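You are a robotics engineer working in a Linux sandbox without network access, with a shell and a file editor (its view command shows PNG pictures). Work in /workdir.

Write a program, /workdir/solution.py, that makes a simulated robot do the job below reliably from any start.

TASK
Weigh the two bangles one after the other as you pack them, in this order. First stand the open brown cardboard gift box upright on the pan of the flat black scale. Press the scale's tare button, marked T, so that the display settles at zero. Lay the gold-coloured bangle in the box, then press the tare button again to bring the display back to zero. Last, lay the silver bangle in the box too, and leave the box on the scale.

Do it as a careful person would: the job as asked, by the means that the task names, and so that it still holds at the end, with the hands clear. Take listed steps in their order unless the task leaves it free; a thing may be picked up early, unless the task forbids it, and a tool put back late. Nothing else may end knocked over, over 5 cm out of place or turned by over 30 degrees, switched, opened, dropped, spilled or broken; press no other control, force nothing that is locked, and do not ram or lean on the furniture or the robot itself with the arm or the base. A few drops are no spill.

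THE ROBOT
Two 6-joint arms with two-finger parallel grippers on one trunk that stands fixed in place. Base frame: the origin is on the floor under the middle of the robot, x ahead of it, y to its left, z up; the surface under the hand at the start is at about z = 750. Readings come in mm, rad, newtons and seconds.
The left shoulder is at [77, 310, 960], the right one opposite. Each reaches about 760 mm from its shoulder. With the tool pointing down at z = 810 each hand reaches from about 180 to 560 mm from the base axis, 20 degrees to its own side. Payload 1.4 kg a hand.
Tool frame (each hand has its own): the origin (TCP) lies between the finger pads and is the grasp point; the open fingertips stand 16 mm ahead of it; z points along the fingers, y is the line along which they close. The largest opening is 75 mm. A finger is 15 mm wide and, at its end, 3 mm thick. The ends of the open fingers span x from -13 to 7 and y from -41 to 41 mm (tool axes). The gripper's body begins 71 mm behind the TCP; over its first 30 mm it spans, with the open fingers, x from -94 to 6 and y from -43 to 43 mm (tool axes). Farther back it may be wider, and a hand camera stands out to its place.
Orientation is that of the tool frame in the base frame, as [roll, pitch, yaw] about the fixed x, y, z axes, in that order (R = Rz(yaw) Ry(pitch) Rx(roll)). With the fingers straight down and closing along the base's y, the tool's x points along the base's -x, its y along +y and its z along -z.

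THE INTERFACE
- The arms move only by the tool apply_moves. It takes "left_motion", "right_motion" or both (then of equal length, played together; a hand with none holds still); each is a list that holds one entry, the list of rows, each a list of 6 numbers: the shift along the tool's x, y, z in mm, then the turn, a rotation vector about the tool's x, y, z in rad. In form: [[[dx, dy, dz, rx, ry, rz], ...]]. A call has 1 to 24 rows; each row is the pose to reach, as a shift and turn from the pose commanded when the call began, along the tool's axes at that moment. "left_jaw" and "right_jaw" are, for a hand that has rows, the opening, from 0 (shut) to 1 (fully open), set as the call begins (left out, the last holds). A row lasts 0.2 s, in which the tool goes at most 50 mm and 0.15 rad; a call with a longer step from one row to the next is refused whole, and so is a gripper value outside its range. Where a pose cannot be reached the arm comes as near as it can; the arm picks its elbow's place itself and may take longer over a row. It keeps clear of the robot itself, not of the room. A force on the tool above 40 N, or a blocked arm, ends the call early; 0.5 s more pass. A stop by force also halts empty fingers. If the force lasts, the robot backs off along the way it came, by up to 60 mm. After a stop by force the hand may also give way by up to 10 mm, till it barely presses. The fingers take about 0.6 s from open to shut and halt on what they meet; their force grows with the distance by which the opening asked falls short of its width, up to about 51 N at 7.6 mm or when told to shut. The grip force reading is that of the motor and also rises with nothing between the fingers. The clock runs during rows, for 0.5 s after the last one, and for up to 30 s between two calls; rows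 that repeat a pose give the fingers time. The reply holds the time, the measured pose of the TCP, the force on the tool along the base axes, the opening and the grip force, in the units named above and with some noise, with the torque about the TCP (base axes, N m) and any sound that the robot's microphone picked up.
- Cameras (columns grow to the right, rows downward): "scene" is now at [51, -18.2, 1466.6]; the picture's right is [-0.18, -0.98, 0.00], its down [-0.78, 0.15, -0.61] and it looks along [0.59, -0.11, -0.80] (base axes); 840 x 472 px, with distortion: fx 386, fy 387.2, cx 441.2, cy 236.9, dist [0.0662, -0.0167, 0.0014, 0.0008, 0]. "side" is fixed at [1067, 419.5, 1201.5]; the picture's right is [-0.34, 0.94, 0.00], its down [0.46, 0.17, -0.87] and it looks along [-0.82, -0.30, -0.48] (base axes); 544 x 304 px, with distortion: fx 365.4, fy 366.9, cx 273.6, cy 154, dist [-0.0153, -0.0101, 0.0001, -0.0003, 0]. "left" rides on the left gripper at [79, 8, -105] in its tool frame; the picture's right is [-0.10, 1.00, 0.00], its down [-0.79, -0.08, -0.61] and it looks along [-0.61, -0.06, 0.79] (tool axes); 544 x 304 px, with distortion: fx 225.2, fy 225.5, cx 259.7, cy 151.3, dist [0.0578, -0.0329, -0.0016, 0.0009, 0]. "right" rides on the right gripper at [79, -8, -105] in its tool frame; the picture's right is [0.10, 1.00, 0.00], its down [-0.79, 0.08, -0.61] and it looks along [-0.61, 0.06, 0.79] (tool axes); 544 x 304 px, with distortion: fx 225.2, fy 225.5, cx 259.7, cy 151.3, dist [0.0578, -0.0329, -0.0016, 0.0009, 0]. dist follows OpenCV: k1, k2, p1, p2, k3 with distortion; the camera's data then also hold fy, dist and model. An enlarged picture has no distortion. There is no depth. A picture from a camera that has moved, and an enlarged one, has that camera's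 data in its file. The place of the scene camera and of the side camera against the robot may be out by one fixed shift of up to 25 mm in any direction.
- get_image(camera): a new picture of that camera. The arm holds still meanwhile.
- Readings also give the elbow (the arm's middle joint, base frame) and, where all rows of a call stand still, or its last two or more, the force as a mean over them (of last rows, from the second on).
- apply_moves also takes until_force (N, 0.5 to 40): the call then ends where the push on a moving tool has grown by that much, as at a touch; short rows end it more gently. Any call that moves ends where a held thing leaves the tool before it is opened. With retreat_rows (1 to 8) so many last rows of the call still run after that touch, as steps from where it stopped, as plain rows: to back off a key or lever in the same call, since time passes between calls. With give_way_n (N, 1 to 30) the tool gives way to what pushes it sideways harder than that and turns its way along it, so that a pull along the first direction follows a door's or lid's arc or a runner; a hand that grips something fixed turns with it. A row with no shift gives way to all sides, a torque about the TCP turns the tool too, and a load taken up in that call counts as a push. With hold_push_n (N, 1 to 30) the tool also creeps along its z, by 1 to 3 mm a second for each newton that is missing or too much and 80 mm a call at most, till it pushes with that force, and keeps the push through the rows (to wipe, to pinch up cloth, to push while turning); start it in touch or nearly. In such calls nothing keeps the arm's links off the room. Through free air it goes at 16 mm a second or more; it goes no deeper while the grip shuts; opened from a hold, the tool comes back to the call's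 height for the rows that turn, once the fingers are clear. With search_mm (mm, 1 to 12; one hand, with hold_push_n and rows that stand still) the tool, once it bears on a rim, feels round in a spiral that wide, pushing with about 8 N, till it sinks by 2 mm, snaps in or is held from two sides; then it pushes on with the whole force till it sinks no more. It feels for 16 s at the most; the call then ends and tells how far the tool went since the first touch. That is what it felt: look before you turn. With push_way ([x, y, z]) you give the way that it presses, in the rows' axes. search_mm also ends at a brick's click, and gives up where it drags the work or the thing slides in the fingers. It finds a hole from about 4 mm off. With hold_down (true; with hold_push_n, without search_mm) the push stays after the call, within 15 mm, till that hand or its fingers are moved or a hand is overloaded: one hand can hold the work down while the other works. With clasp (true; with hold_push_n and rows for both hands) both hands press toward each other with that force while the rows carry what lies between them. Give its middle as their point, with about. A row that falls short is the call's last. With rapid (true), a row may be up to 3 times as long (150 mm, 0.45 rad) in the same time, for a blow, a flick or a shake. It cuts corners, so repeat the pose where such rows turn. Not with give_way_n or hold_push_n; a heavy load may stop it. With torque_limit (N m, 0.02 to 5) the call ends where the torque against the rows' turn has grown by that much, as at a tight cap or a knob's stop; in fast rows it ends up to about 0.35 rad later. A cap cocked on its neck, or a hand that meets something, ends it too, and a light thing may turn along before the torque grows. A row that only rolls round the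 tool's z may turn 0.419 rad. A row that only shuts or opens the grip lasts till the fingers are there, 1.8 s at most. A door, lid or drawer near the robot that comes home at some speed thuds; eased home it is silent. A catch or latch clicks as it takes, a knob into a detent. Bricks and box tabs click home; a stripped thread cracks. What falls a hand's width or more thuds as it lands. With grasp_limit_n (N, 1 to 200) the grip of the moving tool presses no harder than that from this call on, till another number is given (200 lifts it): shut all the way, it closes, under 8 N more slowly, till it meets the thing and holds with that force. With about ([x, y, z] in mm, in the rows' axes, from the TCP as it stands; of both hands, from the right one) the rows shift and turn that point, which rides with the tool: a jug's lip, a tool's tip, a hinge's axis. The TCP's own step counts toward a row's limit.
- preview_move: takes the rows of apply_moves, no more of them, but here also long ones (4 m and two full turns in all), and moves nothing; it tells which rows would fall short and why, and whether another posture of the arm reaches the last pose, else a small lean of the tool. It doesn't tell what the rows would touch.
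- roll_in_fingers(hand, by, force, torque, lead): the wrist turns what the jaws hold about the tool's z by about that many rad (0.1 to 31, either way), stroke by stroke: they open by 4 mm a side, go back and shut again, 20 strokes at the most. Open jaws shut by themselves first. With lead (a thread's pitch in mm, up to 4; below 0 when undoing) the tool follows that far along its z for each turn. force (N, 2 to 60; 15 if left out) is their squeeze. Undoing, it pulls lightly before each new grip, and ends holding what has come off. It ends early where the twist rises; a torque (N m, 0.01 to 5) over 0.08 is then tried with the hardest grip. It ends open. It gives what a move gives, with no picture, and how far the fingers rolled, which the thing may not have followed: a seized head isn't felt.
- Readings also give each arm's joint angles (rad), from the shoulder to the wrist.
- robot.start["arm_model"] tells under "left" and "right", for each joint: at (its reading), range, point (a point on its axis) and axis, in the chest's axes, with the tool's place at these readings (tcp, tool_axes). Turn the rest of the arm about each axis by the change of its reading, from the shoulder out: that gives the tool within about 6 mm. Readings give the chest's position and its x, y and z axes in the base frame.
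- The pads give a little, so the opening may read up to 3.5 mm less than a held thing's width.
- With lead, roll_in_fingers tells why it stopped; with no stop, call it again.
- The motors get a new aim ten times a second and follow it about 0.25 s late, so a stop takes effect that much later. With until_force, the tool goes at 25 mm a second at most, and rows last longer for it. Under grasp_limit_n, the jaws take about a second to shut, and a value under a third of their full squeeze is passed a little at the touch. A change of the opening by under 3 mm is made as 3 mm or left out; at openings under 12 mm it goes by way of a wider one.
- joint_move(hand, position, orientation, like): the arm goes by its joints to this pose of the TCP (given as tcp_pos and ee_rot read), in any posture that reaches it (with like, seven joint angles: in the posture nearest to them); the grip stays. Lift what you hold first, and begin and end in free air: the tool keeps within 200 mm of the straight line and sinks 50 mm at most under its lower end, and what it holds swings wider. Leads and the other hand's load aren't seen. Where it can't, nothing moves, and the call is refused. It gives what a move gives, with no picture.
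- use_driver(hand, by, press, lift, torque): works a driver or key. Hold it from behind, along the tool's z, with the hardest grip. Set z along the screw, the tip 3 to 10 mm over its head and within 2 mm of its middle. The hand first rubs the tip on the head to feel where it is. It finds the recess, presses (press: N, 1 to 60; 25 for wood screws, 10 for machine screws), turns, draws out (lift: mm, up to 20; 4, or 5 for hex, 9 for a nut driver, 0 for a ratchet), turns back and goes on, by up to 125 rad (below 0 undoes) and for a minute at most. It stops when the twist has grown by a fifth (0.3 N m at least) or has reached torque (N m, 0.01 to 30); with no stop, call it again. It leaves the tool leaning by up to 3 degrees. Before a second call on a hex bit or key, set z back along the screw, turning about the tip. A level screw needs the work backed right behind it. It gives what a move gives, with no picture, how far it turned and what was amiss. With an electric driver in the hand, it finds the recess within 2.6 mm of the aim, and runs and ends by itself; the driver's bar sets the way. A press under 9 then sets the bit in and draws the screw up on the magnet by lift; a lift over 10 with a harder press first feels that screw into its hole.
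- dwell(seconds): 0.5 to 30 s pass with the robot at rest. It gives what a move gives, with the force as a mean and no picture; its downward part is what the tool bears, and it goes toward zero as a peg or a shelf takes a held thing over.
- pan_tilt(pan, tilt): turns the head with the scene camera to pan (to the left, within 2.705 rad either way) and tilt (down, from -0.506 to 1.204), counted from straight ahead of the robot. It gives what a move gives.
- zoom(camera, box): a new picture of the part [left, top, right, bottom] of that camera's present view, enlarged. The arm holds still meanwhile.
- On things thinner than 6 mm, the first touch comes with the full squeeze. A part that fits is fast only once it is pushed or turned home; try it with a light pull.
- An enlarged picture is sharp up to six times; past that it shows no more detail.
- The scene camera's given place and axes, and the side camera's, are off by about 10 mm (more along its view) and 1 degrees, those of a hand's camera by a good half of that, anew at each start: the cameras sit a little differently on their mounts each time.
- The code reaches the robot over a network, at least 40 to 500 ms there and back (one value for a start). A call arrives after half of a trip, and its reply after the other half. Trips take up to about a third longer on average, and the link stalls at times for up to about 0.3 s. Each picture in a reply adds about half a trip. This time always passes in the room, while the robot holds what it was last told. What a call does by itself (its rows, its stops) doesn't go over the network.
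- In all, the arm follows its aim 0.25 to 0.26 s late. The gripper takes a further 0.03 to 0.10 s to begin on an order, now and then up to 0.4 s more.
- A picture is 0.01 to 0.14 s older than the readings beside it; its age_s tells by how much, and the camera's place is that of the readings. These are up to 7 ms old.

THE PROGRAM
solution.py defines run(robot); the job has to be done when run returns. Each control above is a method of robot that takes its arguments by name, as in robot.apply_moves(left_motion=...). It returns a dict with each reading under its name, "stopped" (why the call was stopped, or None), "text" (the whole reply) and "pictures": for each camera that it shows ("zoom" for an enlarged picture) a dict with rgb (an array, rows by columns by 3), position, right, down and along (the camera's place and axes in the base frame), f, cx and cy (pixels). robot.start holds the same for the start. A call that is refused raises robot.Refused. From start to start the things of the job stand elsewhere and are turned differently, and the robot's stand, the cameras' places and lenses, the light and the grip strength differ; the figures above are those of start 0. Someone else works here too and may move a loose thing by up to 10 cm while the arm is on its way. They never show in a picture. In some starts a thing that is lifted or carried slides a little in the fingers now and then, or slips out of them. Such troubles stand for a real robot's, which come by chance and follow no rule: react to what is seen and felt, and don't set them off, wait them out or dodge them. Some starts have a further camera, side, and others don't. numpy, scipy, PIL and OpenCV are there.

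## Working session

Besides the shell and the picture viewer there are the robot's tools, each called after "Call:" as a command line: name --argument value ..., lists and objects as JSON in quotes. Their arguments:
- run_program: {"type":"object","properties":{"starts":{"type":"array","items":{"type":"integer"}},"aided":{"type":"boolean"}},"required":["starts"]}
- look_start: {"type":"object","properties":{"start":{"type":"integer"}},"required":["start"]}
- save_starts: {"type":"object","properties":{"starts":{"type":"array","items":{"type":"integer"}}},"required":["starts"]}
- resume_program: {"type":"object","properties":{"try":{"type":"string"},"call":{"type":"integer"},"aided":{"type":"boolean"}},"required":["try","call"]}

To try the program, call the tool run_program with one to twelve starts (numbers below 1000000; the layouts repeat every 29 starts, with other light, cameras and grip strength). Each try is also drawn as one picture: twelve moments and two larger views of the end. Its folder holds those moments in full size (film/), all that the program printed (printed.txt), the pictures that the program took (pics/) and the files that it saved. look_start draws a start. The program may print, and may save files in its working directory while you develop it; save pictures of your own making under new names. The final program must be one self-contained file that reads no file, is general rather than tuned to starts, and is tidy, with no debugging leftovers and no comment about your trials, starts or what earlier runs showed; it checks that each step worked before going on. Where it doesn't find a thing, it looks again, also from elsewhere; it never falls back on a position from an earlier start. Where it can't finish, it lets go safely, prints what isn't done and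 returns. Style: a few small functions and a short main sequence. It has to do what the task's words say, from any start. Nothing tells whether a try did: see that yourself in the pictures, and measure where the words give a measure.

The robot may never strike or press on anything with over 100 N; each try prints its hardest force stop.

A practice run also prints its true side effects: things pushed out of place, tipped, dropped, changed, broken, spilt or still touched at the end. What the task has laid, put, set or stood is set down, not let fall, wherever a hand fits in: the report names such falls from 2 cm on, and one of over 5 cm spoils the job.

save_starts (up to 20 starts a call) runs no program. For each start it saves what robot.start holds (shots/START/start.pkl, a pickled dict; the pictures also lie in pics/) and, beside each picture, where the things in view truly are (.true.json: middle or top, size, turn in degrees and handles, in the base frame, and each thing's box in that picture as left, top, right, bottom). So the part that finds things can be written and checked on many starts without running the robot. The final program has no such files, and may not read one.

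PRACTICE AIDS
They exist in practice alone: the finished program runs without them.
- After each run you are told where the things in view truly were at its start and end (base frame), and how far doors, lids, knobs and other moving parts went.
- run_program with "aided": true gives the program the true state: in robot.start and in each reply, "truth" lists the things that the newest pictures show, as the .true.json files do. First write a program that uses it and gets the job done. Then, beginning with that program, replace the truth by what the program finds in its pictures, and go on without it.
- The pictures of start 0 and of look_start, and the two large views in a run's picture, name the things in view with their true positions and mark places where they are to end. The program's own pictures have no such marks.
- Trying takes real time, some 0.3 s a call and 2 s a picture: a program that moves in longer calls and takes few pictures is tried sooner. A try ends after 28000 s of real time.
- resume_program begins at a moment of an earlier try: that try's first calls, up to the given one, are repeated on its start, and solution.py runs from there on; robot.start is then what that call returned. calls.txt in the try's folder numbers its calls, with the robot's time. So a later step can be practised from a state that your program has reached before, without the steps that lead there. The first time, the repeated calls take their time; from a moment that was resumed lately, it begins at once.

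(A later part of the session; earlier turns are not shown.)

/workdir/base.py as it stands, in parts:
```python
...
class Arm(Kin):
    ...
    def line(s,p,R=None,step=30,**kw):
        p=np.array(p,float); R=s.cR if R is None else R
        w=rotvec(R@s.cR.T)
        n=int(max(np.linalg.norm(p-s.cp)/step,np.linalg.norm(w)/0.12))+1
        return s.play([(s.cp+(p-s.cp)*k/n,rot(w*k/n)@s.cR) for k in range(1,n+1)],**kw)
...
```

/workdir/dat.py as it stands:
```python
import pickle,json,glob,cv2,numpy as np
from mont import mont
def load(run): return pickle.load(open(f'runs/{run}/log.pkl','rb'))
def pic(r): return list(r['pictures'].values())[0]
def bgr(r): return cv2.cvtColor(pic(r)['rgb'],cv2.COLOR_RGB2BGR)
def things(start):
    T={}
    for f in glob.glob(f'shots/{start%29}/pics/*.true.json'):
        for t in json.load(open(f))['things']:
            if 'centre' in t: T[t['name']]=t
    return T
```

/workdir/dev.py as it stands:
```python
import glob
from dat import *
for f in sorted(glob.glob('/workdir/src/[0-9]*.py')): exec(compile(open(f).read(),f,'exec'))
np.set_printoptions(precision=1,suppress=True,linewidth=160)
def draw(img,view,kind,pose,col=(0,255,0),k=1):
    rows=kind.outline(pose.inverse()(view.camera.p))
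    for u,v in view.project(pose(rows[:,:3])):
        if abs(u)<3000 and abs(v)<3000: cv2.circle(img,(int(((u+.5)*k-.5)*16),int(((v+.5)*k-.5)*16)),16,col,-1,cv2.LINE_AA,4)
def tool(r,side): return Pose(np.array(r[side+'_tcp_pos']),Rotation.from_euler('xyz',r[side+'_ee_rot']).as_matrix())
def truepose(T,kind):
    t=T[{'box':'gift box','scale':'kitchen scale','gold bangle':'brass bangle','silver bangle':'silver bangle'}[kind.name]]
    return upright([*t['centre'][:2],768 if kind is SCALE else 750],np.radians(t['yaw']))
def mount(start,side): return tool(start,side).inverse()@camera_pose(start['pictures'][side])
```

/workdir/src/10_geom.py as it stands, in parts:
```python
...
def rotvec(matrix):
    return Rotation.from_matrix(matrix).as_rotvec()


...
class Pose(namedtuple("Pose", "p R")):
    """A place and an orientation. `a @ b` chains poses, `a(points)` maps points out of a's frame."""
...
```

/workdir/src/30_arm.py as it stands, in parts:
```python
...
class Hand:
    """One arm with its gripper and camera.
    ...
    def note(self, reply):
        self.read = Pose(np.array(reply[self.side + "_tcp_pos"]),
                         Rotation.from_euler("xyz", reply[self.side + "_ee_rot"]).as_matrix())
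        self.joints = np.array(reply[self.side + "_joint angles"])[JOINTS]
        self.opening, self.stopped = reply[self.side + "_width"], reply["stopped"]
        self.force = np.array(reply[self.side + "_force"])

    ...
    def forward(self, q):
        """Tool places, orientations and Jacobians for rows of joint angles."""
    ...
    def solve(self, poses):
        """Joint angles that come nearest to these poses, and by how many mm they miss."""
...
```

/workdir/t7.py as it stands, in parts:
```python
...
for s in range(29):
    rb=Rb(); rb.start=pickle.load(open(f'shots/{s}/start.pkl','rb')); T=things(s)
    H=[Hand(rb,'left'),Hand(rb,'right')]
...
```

Call:
run_program --starts '[0,1,5,7]' --aided true

```text
start 0: the program ran to its end; ended at 76 s after 69 calls; force stops 0; side effects: none; picture: runs/007_start0/film.png
truly, at the start (base frame, mm): gift box middle [696.0, 194.0, 764.0], turned -31.0 degrees; kitchen scale pan top [550.0, -55.0, 768.0], turned -135.0 degrees; kitchen scale tare button middle [438.0, -21.0, 769.0], slid to -0.0 (shut 0.0, open 2.0); brass bangle middle [393.0, -107.0, 752.0], turned -142.0 degrees; gift box top [696.0, 194.0, 751.0], turned -31.0 degrees; silver bangle middle [400.0, -262.0, 752.0], turned -135.0 degrees; pliers middle [595.0, -294.0, 758.0], turned -65.0 degrees; teaspoon middle [488.0, -417.0, 757.0], turned -50.0 degrees; kitchen scale middle [537.0, -42.0, 759.0], turned -135.0 degrees; ruler middle [580.0, -410.0, 751.0], turned -43.0 degrees
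truly, at the end (base frame, mm): gift box middle [696.0, 194.0, 764.0], turned -31.0 degrees; kitchen scale pan top [550.0, -55.0, 768.0], turned -135.0 degrees; kitchen scale tare button middle [438.0, -21.0, 769.0], slid to -0.0 (shut 0.0, open 2.0); brass bangle middle [393.0, -107.0, 752.0], turned -142.0 degrees; gift box top [696.0, 194.0, 751.0], turned -31.0 degrees; silver bangle middle [400.0, -262.0, 752.0], turned -135.0 degrees; teaspoon middle [488.0, -417.0, 757.0], turned -50.0 degrees; ruler middle [580.0, -410.0, 751.0], turned -43.0 degrees; pliers middle [595.0, -294.0, 758.0], turned -65.0 degrees; empty bead tray middle [621.0, -616.0, 755.0], turned -73.0 degrees; empty bead tray middle [701.0, -586.0, 755.0], turned -125.0 degrees; sorting dish middle [764.0, -467.0, 766.0], turned -135.0 degrees; kitchen scale middle [537.0, -42.0, 759.0], turned -135.0 degrees; bead organiser lid middle [844.0, -302.0, 777.0], turned to -0.0 degrees (shut 0.0, open 110.0); bead organiser box middle [843.0, -303.0, 764.0], turned -134.0 degrees; 8 mm pink pearl bead middle [841.0, -695.0, 863.0], turned -143.0 degrees
truly, parts that move: kitchen scale tare button slides from 0 (shut) to 2 (open) mm: -0 at the start, -0 to -0 on the way, -0 at the end; bead organiser lid turns from 0 (shut) to 110 (open) degrees: -0 at the start, -0 to -0 on the way, -0 at the end; middle second bead cabinet drawer slides from 0 (shut) to 125 (open) mm: 0 at the start, 0 to 0 on the way, 0 at the end

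start 1: the program ran to its end; ended at 80 s after 69 calls; force stops 0; side effects: none; picture: runs/007_start1/film.png
truly, at the start (base frame, mm): gift box middle [722.0, 319.0, 764.0], turned 10.0 degrees; kitchen scale pan top [515.0, 51.0, 768.0], turned -135.0 degrees; kitchen scale tare button middle [402.0, 86.0, 769.0], slid to -0.0 (shut 0.0, open 2.0); brass bangle middle [243.0, -64.0, 752.0], turned -52.0 degrees; gift box top [722.0, 319.0, 751.0], turned 10.0 degrees; silver bangle middle [401.0, -121.0, 752.0], turned -136.0 degrees; kitchen scale middle [502.0, 64.0, 759.0], turned -135.0 degrees; pliers middle [559.0, -188.0, 758.0], turned -65.0 degrees; teaspoon middle [453.0, -311.0, 757.0], turned -50.0 degrees; ruler middle [545.0, -304.0, 751.0], turned -43.0 degrees
truly, at the end (base frame, mm): gift box middle [722.0, 319.0, 764.0], turned 10.0 degrees; kitchen scale pan top [515.0, 51.0, 768.0], turned -135.0 degrees; kitchen scale tare button middle [402.0, 86.0, 769.0], slid to -0.0 (shut 0.0, open 2.0); brass bangle middle [243.0, -64.0, 752.0], turned -52.0 degrees; gift box top [722.0, 319.0, 751.0], turned 10.0 degrees; silver bangle middle [401.0, -121.0, 752.0], turned -136.0 degrees; teaspoon middle [453.0, -311.0, 757.0], turned -50.0 degrees; empty bead tray middle [586.0, -510.0, 755.0], turned -73.0 degrees; ruler middle [545.0, -304.0, 751.0], turned -43.0 degrees; empty bead tray middle [666.0, -479.0, 755.0], turned -125.0 degrees; sorting dish middle [728.0, -360.0, 766.0], turned -135.0 degrees; pliers middle [559.0, -188.0, 758.0], turned -65.0 degrees; kitchen scale middle [502.0, 64.0, 759.0], turned -135.0 degrees; 8 mm purple pearl bead middle [737.0, -658.0, 863.0], turned -108.0 degrees; 8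 mm purple pearl bead middle [755.0, -640.0, 863.0], turned -102.0 degrees; 8 mm purple pearl bead middle [748.0, -650.0, 863.0], turned -138.0 degrees
truly, parts that move: kitchen scale tare button slides from 0 (shut) to 2 (open) mm: -0 at the start, -0 to -0 on the way, -0 at the end; middle second bead cabinet drawer slides from 0 (shut) to 125 (open) mm: 0 at the start, 0 to 0 on the way, 0 at the end; middle third bead cabinet drawer slides from 0 (shut) to 125 (open) mm: 0 at the start, 0 to 0 on the way, 0 at the end; bottom second bead cabinet drawer slides from 0 (shut) to 125 (open) mm: 0 at the start, 0 to 0 on the way, 0 at the end

start 5: the program ran to its end; ended at 93 s after 69 calls; force stops 0; side effects: none; picture: runs/007_start5/film.png
truly, at the start (base frame, mm): gift box middle [612.0, 165.0, 764.0], turned -43.0 degrees; kitchen scale pan top [585.0, -20.0, 768.0], turned -135.0 degrees; kitchen scale tare button middle [473.0, 15.0, 769.0], slid to -0.0 (shut 0.0, open 2.0); brass bangle middle [360.0, -234.0, 752.0], turned 126.0 degrees; gift box top [612.0, 165.0, 751.0], turned -43.0 degrees; silver bangle middle [453.0, -117.0, 752.0], turned 17.0 degrees; kitchen scale middle [573.0, -7.0, 759.0], turned -135.0 degrees; pliers middle [630.0, -259.0, 758.0], turned -65.0 degrees; teaspoon middle [523.0, -382.0, 757.0], turned -50.0 degrees; ruler middle [615.0, -375.0, 751.0], turned -43.0 degrees
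truly, at the end (base frame, mm): gift box middle [612.0, 165.0, 764.0], turned -43.0 degrees; kitchen scale pan top [585.0, -20.0, 768.0], turned -135.0 degrees; kitchen scale tare button middle [473.0, 15.0, 769.0], slid to -0.0 (shut 0.0, open 2.0); brass bangle middle [360.0, -234.0, 752.0], turned 126.0 degrees; gift box top [612.0, 165.0, 751.0], turned -43.0 degrees; silver bangle middle [453.0, -117.0, 752.0], turned 17.0 degrees; teaspoon middle [523.0, -382.0, 757.0], turned -50.0 degrees; ruler middle [615.0, -375.0, 751.0], turned -43.0 degrees; pliers middle [630.0, -259.0, 758.0], turned -65.0 degrees; empty bead tray middle [657.0, -580.0, 755.0], turned -73.0 degrees; empty bead tray middle [737.0, -550.0, 755.0], turned -125.0 degrees; sorting dish middle [799.0, -431.0, 766.0], turned -135.0 degrees; kitchen scale middle [573.0, -7.0, 759.0], turned -135.0 degrees; bead organiser lid middle [879.0, -267.0, 777.0], turned to -0.0 degrees (shut 0.0, open 110.0); bead organiser box middle [879.0, -267.0, 764.0], turned -134.0 degrees; 8 mm pink pearl bead middle [877.0, -660.0, 863.0], turned -143.0 degrees
truly, parts that move: kitchen scale tare button slides from 0 (shut) to 2 (open) mm: -0 at the start, -0 to -0 on the way, -0 at the end; bead organiser lid turns from 0 (shut) to 110 (open) degrees: -0 at the start, -0 to -0 on the way, -0 at the end

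start 7: the program ran to its end; ended at 88 s after 69 calls; force stops 0; side effects: none; picture: runs/007_start7/film.png
truly, at the start (base frame, mm): gift box middle [649.0, 51.0, 764.0], turned -34.0 degrees; kitchen scale pan top [479.0, -55.0, 768.0], turned -135.0 degrees; kitchen scale tare button middle [367.0, -21.0, 769.0], slid to -0.0 (shut 0.0, open 2.0); brass bangle middle [240.0, -233.0, 752.0], turned -72.0 degrees; gift box top [649.0, 51.0, 751.0], turned -34.0 degrees; silver bangle middle [349.0, -122.0, 752.0], turned -46.0 degrees; pliers middle [524.0, -294.0, 758.0], turned -65.0 degrees; kitchen scale middle [467.0, -42.0, 759.0], turned -135.0 degrees; teaspoon middle [417.0, -417.0, 757.0], turned -50.0 degrees; ruler middle [509.0, -410.0, 751.0], turned -43.0 degrees
truly, at the end (base frame, mm): gift box middle [649.0, 51.0, 764.0], turned -34.0 degrees; kitchen scale pan top [479.0, -55.0, 768.0], turned -135.0 degrees; kitchen scale tare button middle [367.0, -21.0, 769.0], slid to -0.0 (shut 0.0, open 2.0); brass bangle middle [240.0, -233.0, 752.0], turned -72.0 degrees; gift box top [649.0, 51.0, 751.0], turned -34.0 degrees; silver bangle middle [349.0, -122.0, 752.0], turned -46.0 degrees; ruler middle [509.0, -410.0, 751.0], turned -43.0 degrees; teaspoon middle [417.0, -417.0, 757.0], turned -50.0 degrees; pliers middle [524.0, -294.0, 758.0], turned -65.0 degrees; empty bead tray middle [551.0, -616.0, 755.0], turned -73.0 degrees; empty bead tray middle [630.0, -586.0, 755.0], turned -125.0 degrees; sorting dish middle [693.0, -467.0, 766.0], turned -135.0 degrees; bead organiser lid middle [773.0, -302.0, 777.0], turned to -0.0 degrees (shut 0.0, open 110.0); bead organiser box middle [773.0, -303.0,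 764.0], turned -134.0 degrees; kitchen scale middle [467.0, -42.0, 759.0], turned -135.0 degrees; 8 mm pink pearl bead middle [770.0, -695.0, 863.0], turned -143.0 degrees
truly, parts that move: kitchen scale tare button slides from 0 (shut) to 2 (open) mm: -0 at the start, -0 to -0 on the way, -0 at the end; bead organiser lid turns from 0 (shut) to 110 (open) degrees: -0 at the start, -0 to -0 on the way, -0 at the end; middle left bead cabinet drawer slides from 0 (shut) to 125 (open) mm: 0 at the start, 0 to 0 on the way, 0 at the end
```

```bash
cd /workdir && cat > t9.py <<'E'
from dev import *
import matplotlib; matplotlib.use('Agg'); import matplotlib.pyplot as plt
class Rb: pass
fig,ax=plt.subplots(4,6,figsize=(18,10))
for i,s in enumerate((0,1,5,7)):
    L,st=pickle.load(open(f'runs/007_start{s}/log.pkl','rb'))
    rb=Rb(); rb.start=pickle.load(open(f'shots/{s}/start.pkl','rb'))
    H={k:Hand(rb,k) for k in ('left','right')}
    prev=None;fk=[]
    for side,r,cmd,rows,rep in L:
        h=H[side]; h.note(rep); cmd=Pose(*cmd)
        p,R,J=h.forward(h.joints[None]); fk.append(np.linalg.norm(p[0]-h.read.p))
        e=np.linalg.solve(J[0].T,np.r_[cmd.p-h.read.p,200*rotvec(cmd.R@h.read.R.T)])
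        if prev is not None and prev[0]==(side,r):
            dq=h.joints-prev[1]
            for j in range(6): ax[i,j].plot(np.degrees(dq[j]),np.degrees(e[j]),'.',c={350:'r',540:'g',450:'b'}[r])
        prev=((side,r),h.joints.copy())
    print(s,np.max(fk))
for a in ax.ravel(): a.grid(); a.set_xlim(-4,4)
plt.tight_layout(); plt.savefig('v/f.png',dpi=80)
E
python3 t9.py
```

```text
Traceback (most recent call last):
  File "/workdir/t9.py", line 2, in <module>
    import matplotlib; matplotlib.use('Agg'); import matplotlib.pyplot as plt
    ^^^^^^^^^^^^^^^^^
ModuleNotFoundError: No module named 'matplotlib'
```

View /workdir/v/f.png

```text
The path /workdir/v/f.png does not exist. Please provide a valid path.
```

```bash
cd /workdir && cat > t9.py <<'E'
from dev import *
class Rb: pass
W=270;im=np.full((4*W,6*W,3),255,np.uint8)
for i,s in enumerate((0,1,5,7)):
    L,st=pickle.load(open(f'runs/007_start{s}/log.pkl','rb'))
    rb=Rb(); rb.start=pickle.load(open(f'shots/{s}/start.pkl','rb'))
    H={k:Hand(rb,k) for k in ('left','right')}
    prev=None;fk=[]
    for j in range(6):
        for g in np.arange(-2,2.1,.5): cv2.line(im,(j*W,int(i*W+W/2-g*60)),(j*W+W-8,int(i*W+W/2-g*60)),(200,200,200) if g else (0,0,0))
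        cv2.line(im,(j*W+W//2,i*W),(j*W+W//2,i*W+W),(0,0,0))
    for side,r,cmd,rows,rep in L:
        h=H[side]; h.note(rep); cmd=Pose(*cmd)
        p,R,J=h.forward(h.joints[None]); fk.append(np.linalg.norm(p[0]-h.read.p))
        e=np.linalg.solve(J[0].T,np.r_[cmd.p-h.read.p,200*rotvec(cmd.R@h.read.R.T)])
        if prev is not None and prev[0]==(side,r):
            dq=h.joints-prev[1]
            for j in range(6): cv2.circle(im,(int(j*W+W/2+np.clip(np.degrees(dq[j]),-4,4)*30),int(i*W+W/2-np.degrees(e[j])*60)),2,{350:(0,0,255),540:(0,150,0),450:(255,0,0)}[r],-1)
        prev=((side,r),h.joints.copy())
    print(s,np.max(fk))
cv2.imwrite('v/f.png',im)
E
python3 t9.py
```

```text
0 1.226504230692052
1 0.8808144411624235
5 0.8450098162425984
7 1.0006892594328245
```

View /workdir/v/f.png

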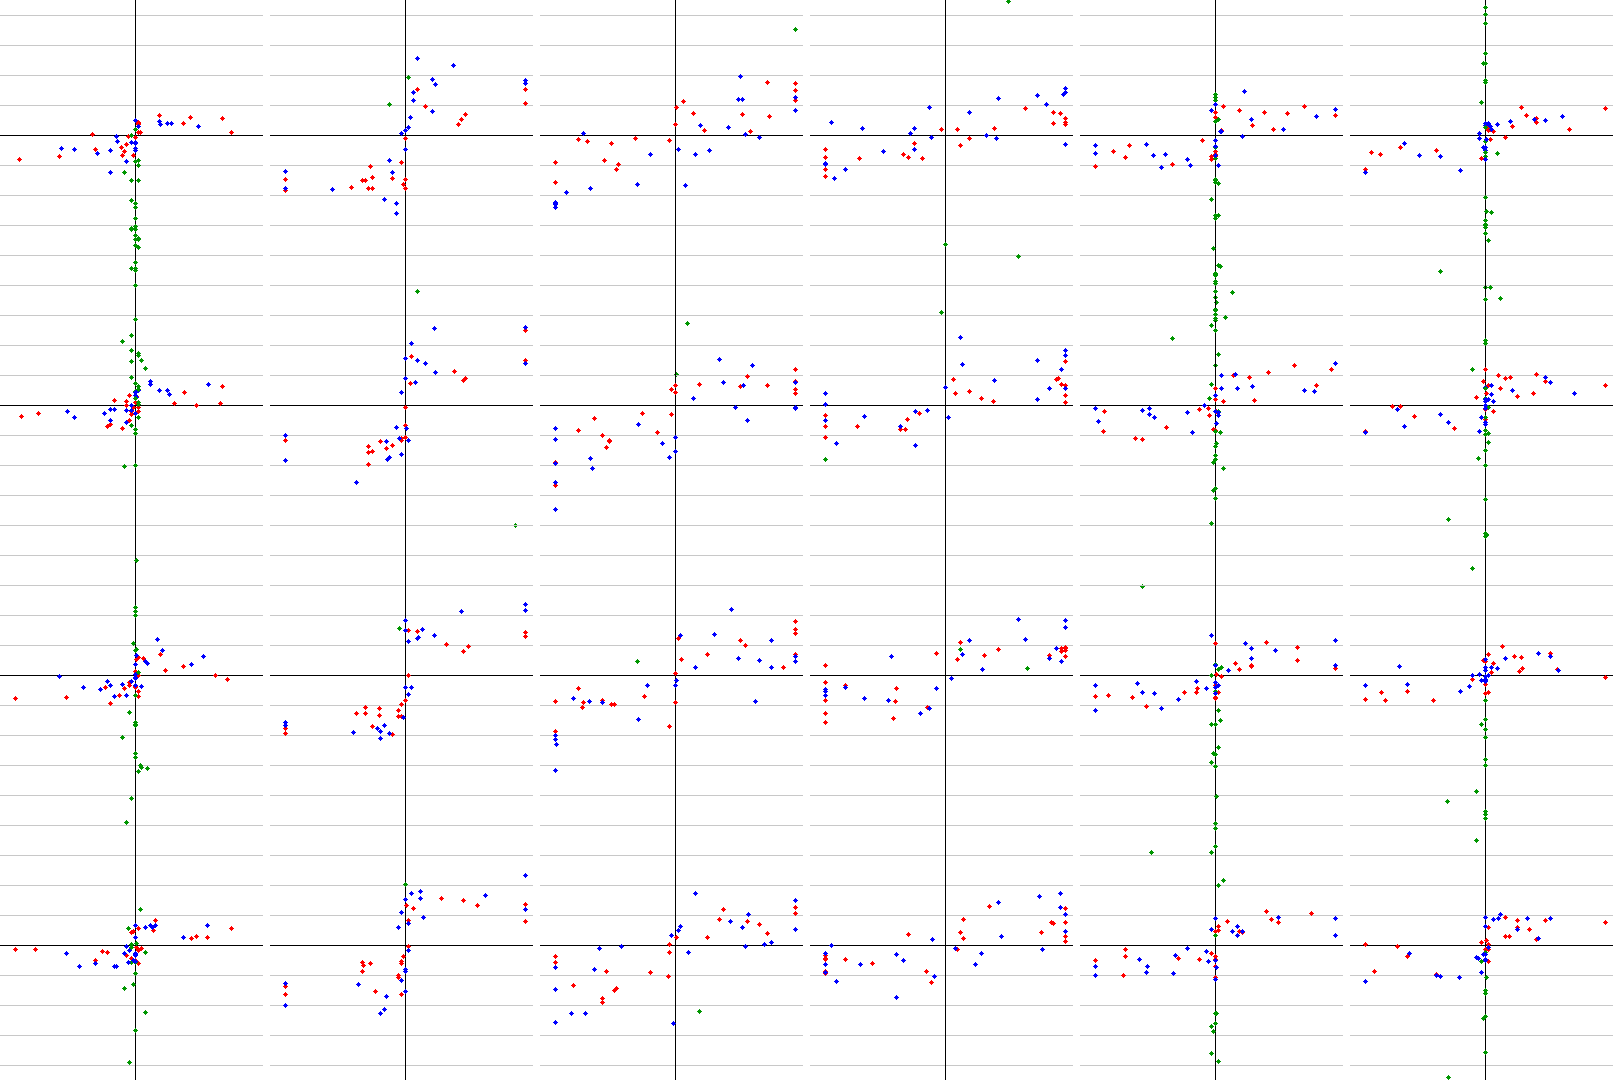

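```bash
cd /workdir && cat > t10.py <<'E'
from dev import *
from scipy.optimize import least_squares
np.set_printoptions(precision=2,suppress=True)
class Rb: pass
for s in (0,1,5,7):
    L,st=pickle.load(open(f'runs/007_start{s}/log.pkl','rb'))
    rb=Rb(); rb.start=pickle.load(open(f'shots/{s}/start.pkl','rb'))
    H={k:Hand(rb,k) for k in ('left','right')}
    for want in (350,450):
        D=[];prev=None
        for side,r,cmd,rows,rep in L:
            if r!=want: continue
            h=H[side]; h.note(rep); cmd=Pose(*cmd)
            q=h.solve([h.read,cmd])[0]; J=h.forward(q[:1])[2][0]
            w=np.r_[rep[side+'_force'],np.array(rep[side+'_moment'])*1000/200]
            if prev is not None: D.append((prev,q[1],q[0],J,J@w/1000))
            prev=q[0]
        P,C,Q,J,T=[np.array(x) for x in zip(*D)]
        def res(x,cart=False):
            m=np.clip(P,C+x[6:]-x[:6],C+x[6:]+x[:6])-Q
            return np.einsum('nj,njk->nk',m,J) if cart else m.ravel()
        x=least_squares(res,np.r_[np.full(6,.005),np.zeros(6)]).x
        x0=np.r_[np.radians([.2,.75,.55,.3,.3,.25]),np.zeros(6)]
        print(s,want,'delta',np.degrees(x[:6]),'bias',np.degrees(x[6:]),'rms',res(x,1).std(0)[:3],'rms0',np.sqrt((res(x0,1)**2).mean(0))[:3],'none',np.sqrt((res(x0*0,1)**2).mean(0))[:3])
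        k=[np.polyfit(T[:,j],(C-Q)[:,j],1) for j in range(6)]
        print('    kp',np.array([-1/a[0] for a in k]).round(0),'off',np.degrees([a[1] for a in k]),'resid',np.degrees([np.std(np.polyval(k[j],T[:,j])-(C-Q)[:,j]) for j in range(6)]))
print(L[3][4]['text'])
E
python3 t10.py
```

```text
0 350 delta [0.23 0.63 0.41 0.28 0.32 0.27] bias [ 0.03  0.16 -0.06  0.1   0.01  0.07] rms [0.99 0.63 0.65] rms0 [1.22 0.71 1.13] none [1.82 1.58 3.49]
    kp [  114. -1735.   215.  -287.    84.    66.] off [-0.   -0.34  0.09 -0.06 -0.02  0.04] resid [0.2  0.59 0.27 0.26 0.34 0.25]
0 450 delta [0.24 0.88 0.56 0.31 0.34 0.31] bias [ 0.04 -0.02  0.31 -0.1   0.02  0.11] rms [0.78 0.82 1.54] rms0 [1.2  0.97 1.94] none [1.65 1.6  5.2 ]
    kp [  110. -5038.   214.  -263.  -182.    69.] off [-0.05  0.05 -0.23  0.09 -0.04 -0.05] resid [0.17 0.79 0.49 0.34 0.35 0.25]
1 350 delta [0.15 0.7  0.48 0.3  0.39 0.29] bias [ 0.03 -0.01  0.13  0.01 -0.06 -0.08] rms [0.66 0.68 0.69] rms0 [0.93 0.74 0.78] none [1.69 1.26 3.85]
    kp [  136. 76416.   214.  -289.    53.   257.] off [ 0.   -0.2  -0.06  0.   -0.02  0.15] resid [0.16 0.63 0.36 0.29 0.36 0.29]
1 450 delta [0.22 0.87 0.55 0.42 0.27 0.27] bias [-0.06 -0.04  0.35 -0.19 -0.11  0.01] rms [0.81 0.59 1.35] rms0 [1.32 0.59 1.86] none [1.86 1.37 5.88]
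    kp [ 130. -411.  291. -668.  406.   66.] off [ 0.06  0.   -0.36  0.17  0.05 -0.01] resid [0.18 0.77 0.55 0.47 0.29 0.24]
5 350 delta [0.23 0.66 0.52 0.39 0.31 0.26] bias [ 0.07  0.06  0.02 -0.    0.04  0.06] rms [0.73 0.69 0.65] rms0 [0.95 0.73 0.94] none [1.49 1.65 3.54]
    kp [  98. -548.  179. -241.  129.  117.] off [-0.08 -0.26 -0.04  0.06 -0.06  0.01] resid [0.21 0.61 0.28 0.38 0.31 0.27]
5 450 delta [0.26 0.88 0.57 0.41 0.35 0.15] bias [-0.06  0.01  0.23 -0.11 -0.04 -0.06] rms [1.19 0.81 1.74] rms0 [1.46 0.79 2.03] none [1.59 1.43 5.35]
    kp [ 117. -206.  249. -288.  188.  147.] off [ 0.07 -0.03 -0.23  0.13 -0.03  0.03] resid [0.19 0.77 0.52 0.38 0.36 0.15]
7 350 delta [0.2  0.6  0.51 0.29 0.34 0.26] bias [-0.02 -0.05  0.09  0.01 -0.05 -0.03] rms [0.77 0.54 0.8 ] rms0 [0.93 0.62 0.99] none [1.71 1.68 3.3 ]
    kp [ 153. -217.  222. -323.   52.  114.] off [ 0.01 -0.11 -0.12  0.05  0.04  0.08] resid [0.18 0.53 0.37 0.32 0.31 0.26]
7 450 delta [0.26 0.85 0.51 0.33 0.31 0.39] bias [-0.03  0.04  0.23  0.03  0.01  0.01] rms [0.92 0.59 1.33] rms0 [1.29 0.75 1.48] none [1.3  1.81 5.18]
    kp [ 120.  688.  245. -348. -176.   37.] off [-0.05  0.02 -0.05 -0.06 -0.07  0.02] resid [0.21 0.74 0.47 0.41 0.33 0.29]
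clock: 6.4
left_tcp_pos: [383.6, 409.3, 876.8]
left_ee_rot: [3.117, 0.155, -2.37]
left_force: [2.1, 0.4, 0.1]
left_moment: [-0.01, 0.07, -0.03]
left_width: 74.9
left_grasp_force: 0.1
left_joint angles: [-0.337, 0.358, 0.0, 1.801, 0.852, 1.658, 0.431]
left_elbow: [166.1, 336.8, 1206.9]
right_tcp_pos: [326.3, -221.0, 934.1]
right_ee_rot: [3.134, -0.002, 3.14]
right_force: [-0.5, -0.7, -0.2]
right_moment: [-0.01, -0.02, -0.01]
right_width: 74.9
right_grasp_force: 0.0
right_joint angles: [0.246, 0.197, 0.0, 1.791, 1.154, 1.564, 0.248]
right_elbow: [130.0, -282.0, 1219.0]
left joints allow a turn about the tool's z of: [2.618, -1.571]
chest position: [-0.0, 0.1, 960.0]
chest axes: [[1.0, 0.0, 0.0], [0.0, 1.0, 0.0], [0.0, 0.0, 1.0]]
head pan, tilt: [-0.572, 1.025]
```

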